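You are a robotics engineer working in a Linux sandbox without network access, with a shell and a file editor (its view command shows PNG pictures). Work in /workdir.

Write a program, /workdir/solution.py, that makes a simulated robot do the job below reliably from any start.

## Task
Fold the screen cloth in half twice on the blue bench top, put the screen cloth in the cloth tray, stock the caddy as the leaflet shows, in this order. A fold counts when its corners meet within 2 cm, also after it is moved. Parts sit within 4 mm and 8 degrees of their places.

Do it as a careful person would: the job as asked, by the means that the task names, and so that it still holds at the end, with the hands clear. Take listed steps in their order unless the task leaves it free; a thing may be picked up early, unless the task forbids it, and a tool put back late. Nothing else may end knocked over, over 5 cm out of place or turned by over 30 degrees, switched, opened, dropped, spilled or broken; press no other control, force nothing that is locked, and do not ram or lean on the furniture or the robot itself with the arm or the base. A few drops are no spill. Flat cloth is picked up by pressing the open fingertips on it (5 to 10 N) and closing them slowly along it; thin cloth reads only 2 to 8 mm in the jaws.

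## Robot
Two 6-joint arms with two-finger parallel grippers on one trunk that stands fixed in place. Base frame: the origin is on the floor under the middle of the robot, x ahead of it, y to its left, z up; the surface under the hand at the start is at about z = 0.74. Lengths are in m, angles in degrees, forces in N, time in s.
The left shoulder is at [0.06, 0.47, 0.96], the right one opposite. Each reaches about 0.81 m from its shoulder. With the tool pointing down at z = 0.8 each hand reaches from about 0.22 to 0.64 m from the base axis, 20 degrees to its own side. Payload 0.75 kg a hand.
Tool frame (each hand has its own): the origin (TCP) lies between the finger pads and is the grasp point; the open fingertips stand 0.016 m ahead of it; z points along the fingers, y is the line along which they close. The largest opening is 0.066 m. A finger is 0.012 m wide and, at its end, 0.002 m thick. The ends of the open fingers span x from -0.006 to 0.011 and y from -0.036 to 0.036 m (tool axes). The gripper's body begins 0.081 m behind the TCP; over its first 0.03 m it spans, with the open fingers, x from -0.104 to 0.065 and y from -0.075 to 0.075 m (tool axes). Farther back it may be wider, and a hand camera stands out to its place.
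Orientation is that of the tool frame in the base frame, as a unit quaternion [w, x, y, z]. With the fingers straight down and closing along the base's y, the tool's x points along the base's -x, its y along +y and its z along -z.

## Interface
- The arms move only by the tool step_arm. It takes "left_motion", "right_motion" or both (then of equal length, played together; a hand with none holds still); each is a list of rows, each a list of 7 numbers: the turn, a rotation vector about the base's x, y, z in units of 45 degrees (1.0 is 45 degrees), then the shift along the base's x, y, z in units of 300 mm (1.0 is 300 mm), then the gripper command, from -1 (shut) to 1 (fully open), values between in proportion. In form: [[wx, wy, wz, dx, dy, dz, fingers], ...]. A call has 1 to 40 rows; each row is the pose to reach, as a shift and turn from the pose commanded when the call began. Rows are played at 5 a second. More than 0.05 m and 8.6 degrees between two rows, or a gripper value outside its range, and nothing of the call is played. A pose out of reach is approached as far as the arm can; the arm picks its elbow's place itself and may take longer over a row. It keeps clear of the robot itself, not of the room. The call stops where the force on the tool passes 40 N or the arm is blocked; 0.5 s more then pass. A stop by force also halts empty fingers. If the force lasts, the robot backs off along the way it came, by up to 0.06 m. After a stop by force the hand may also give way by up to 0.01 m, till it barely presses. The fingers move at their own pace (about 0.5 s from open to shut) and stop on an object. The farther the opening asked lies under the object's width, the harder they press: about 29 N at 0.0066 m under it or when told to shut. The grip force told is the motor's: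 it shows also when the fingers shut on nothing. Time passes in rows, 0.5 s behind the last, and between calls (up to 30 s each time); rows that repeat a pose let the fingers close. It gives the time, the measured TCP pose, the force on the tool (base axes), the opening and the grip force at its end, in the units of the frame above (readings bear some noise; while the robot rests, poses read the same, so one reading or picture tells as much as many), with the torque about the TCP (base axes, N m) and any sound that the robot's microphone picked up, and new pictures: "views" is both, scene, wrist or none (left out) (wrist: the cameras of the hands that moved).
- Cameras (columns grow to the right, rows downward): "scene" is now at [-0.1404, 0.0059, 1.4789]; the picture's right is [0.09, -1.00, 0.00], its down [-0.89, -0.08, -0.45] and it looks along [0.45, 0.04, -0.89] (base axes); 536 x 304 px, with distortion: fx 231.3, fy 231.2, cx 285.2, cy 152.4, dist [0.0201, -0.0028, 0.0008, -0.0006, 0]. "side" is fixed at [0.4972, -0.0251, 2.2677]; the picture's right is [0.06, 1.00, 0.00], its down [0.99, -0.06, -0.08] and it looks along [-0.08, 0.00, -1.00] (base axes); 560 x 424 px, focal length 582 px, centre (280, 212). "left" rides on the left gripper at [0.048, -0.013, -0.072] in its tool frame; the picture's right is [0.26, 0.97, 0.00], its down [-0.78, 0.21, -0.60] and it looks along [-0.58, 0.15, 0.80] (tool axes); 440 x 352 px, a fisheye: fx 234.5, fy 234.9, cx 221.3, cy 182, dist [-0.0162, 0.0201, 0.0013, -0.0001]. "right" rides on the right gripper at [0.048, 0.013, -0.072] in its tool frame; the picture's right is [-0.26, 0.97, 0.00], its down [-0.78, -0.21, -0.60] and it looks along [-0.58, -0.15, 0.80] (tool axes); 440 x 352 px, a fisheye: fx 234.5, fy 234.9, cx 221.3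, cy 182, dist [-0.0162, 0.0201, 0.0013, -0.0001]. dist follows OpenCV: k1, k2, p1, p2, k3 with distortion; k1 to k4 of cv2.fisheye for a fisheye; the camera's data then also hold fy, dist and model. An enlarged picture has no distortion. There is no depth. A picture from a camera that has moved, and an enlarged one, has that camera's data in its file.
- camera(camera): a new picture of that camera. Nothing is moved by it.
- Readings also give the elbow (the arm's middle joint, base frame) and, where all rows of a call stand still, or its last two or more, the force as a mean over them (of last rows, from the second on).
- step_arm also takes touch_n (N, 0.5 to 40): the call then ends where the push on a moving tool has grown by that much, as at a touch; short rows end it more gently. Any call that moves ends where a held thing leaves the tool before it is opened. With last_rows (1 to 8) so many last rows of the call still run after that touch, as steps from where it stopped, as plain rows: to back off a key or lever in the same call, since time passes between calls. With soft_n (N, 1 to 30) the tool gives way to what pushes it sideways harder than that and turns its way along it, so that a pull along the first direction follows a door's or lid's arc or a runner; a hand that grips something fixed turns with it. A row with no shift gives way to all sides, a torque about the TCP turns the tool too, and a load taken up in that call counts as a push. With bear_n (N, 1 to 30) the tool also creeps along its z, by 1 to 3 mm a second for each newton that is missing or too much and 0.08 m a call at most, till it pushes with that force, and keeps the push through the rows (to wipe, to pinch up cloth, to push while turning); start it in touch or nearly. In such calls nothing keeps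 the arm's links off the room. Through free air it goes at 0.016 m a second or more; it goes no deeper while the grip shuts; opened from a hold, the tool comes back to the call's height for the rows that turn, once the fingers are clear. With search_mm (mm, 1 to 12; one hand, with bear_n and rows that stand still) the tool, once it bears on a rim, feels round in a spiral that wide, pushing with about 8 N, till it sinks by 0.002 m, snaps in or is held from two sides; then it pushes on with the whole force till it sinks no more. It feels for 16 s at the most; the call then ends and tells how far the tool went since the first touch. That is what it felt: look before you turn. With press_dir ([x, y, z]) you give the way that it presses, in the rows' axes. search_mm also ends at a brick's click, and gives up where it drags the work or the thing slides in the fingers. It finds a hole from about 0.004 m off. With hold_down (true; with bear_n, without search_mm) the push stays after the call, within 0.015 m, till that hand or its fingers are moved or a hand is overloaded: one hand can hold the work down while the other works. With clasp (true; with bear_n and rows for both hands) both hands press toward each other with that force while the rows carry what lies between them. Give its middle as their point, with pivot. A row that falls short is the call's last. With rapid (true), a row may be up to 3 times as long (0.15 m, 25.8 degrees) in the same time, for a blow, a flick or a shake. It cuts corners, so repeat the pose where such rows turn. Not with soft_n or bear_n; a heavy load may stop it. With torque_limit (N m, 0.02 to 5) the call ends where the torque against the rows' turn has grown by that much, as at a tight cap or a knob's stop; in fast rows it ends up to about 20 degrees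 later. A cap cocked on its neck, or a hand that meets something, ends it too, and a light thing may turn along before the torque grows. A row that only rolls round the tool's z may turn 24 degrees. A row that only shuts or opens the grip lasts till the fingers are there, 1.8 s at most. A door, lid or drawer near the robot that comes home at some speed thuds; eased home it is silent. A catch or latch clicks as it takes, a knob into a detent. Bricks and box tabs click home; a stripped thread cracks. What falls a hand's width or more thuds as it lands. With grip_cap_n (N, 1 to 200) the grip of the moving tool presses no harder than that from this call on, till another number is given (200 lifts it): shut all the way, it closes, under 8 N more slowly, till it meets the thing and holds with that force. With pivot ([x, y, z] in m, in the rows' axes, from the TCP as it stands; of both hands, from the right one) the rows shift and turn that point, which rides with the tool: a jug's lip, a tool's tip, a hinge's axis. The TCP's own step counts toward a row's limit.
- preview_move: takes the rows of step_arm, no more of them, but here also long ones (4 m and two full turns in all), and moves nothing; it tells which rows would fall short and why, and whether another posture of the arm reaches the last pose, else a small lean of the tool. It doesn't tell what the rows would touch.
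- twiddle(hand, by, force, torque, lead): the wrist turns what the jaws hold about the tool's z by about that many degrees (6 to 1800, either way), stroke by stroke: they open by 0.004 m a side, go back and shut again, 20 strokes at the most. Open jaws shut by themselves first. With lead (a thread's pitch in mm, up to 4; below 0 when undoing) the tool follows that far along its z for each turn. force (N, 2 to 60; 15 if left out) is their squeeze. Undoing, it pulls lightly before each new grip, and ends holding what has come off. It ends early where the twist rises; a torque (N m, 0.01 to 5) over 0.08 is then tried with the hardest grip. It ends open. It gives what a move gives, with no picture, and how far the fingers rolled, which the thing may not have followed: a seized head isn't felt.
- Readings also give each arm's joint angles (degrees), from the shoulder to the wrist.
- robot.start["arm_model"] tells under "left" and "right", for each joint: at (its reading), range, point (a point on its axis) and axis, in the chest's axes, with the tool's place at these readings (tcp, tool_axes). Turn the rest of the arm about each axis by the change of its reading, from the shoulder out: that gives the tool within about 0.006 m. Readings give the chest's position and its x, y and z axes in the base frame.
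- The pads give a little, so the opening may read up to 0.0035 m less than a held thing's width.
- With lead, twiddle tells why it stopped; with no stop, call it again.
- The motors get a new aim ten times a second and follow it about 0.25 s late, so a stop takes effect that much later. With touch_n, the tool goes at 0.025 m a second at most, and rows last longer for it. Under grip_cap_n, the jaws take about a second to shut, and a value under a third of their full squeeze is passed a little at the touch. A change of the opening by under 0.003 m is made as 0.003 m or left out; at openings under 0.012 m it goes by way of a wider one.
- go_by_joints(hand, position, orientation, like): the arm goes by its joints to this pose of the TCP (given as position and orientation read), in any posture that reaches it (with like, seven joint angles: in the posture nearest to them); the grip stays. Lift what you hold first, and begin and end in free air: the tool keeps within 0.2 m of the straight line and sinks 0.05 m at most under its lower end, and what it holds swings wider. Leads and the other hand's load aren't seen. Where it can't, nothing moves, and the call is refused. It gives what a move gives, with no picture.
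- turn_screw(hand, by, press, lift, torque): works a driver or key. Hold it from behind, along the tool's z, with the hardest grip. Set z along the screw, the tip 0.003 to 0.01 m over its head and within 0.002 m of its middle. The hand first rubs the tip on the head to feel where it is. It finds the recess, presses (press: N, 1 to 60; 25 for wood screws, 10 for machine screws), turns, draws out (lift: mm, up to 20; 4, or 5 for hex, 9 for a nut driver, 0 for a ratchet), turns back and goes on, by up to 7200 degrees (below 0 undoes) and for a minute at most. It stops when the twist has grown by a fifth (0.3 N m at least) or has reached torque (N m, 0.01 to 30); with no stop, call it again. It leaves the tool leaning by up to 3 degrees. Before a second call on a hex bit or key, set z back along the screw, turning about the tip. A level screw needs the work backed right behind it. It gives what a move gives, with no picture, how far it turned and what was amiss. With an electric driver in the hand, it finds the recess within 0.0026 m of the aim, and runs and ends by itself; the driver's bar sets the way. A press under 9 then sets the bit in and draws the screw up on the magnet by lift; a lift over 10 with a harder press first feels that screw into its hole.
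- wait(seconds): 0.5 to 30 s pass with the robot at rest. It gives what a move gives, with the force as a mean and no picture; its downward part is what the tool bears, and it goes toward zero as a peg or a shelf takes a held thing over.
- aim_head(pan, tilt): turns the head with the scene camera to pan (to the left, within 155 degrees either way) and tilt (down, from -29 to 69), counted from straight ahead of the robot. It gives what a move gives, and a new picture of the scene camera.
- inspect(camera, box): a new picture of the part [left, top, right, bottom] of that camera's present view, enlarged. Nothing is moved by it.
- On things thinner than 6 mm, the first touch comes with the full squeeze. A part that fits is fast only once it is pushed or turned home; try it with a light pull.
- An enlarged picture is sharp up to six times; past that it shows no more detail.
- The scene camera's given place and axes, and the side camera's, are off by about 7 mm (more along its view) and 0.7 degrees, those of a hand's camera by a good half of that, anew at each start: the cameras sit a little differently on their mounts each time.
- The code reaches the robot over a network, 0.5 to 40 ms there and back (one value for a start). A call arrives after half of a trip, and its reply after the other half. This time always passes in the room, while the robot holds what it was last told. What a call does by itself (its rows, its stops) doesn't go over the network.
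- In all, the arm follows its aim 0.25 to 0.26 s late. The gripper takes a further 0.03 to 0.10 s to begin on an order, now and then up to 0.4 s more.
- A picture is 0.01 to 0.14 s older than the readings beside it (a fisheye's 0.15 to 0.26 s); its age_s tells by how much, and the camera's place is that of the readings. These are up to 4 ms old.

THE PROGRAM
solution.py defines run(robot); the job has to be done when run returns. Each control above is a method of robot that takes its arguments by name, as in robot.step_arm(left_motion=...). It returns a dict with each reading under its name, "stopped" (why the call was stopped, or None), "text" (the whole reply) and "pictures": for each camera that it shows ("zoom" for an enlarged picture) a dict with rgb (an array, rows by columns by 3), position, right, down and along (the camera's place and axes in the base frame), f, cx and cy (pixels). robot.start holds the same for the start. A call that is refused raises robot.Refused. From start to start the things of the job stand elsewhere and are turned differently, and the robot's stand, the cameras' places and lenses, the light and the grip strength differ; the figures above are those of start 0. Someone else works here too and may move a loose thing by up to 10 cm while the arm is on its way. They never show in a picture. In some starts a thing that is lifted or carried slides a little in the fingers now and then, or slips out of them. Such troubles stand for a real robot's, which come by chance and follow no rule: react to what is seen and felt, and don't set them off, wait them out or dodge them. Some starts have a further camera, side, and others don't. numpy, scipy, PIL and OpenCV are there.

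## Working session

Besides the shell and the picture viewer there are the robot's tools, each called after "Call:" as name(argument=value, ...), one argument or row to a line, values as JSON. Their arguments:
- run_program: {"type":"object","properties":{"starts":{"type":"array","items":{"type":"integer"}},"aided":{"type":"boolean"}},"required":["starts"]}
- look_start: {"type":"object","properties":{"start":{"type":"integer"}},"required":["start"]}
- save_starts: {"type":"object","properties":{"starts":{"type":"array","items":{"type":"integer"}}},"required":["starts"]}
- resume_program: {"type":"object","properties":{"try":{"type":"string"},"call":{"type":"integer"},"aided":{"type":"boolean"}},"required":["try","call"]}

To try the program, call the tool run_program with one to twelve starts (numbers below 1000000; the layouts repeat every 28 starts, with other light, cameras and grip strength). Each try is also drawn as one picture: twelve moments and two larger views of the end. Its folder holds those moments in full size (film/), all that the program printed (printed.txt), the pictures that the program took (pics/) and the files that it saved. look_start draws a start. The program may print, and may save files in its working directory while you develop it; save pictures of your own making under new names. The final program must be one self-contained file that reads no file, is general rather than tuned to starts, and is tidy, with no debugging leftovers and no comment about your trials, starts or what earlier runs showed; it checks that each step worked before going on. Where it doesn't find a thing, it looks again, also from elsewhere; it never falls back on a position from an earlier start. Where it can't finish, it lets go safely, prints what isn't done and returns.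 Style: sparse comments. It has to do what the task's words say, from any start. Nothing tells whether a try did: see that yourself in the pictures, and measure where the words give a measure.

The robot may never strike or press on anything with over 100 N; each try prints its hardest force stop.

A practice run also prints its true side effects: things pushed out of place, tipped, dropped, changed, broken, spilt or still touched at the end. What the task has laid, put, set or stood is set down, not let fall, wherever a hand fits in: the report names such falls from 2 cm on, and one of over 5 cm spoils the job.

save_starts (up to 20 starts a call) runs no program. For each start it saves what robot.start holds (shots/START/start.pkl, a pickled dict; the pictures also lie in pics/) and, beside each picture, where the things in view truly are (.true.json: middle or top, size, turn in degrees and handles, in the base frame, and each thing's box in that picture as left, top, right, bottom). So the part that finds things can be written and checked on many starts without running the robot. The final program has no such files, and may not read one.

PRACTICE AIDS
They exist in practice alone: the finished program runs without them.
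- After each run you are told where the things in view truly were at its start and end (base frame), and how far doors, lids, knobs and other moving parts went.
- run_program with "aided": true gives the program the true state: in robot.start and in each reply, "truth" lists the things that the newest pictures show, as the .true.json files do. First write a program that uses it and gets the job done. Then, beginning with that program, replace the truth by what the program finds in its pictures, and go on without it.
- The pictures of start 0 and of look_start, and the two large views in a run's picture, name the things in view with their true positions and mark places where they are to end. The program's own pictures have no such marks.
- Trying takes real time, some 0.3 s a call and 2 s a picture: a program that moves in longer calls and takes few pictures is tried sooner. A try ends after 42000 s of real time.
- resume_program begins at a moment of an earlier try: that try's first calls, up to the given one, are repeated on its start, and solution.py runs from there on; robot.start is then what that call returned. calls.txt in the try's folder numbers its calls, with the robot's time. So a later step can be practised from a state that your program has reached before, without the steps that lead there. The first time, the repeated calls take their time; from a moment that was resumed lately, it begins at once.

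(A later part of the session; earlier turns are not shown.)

```bash
cd /workdir && ls && cmp solution.py sol_299.py && echo same
```

```text
exp
old
pics
runs
shots
sol_209.py
sol_251.py
sol_273.py
sol_283.py
sol_298.py
sol_299.py
solution.py
src
start0
tools
v
same
```

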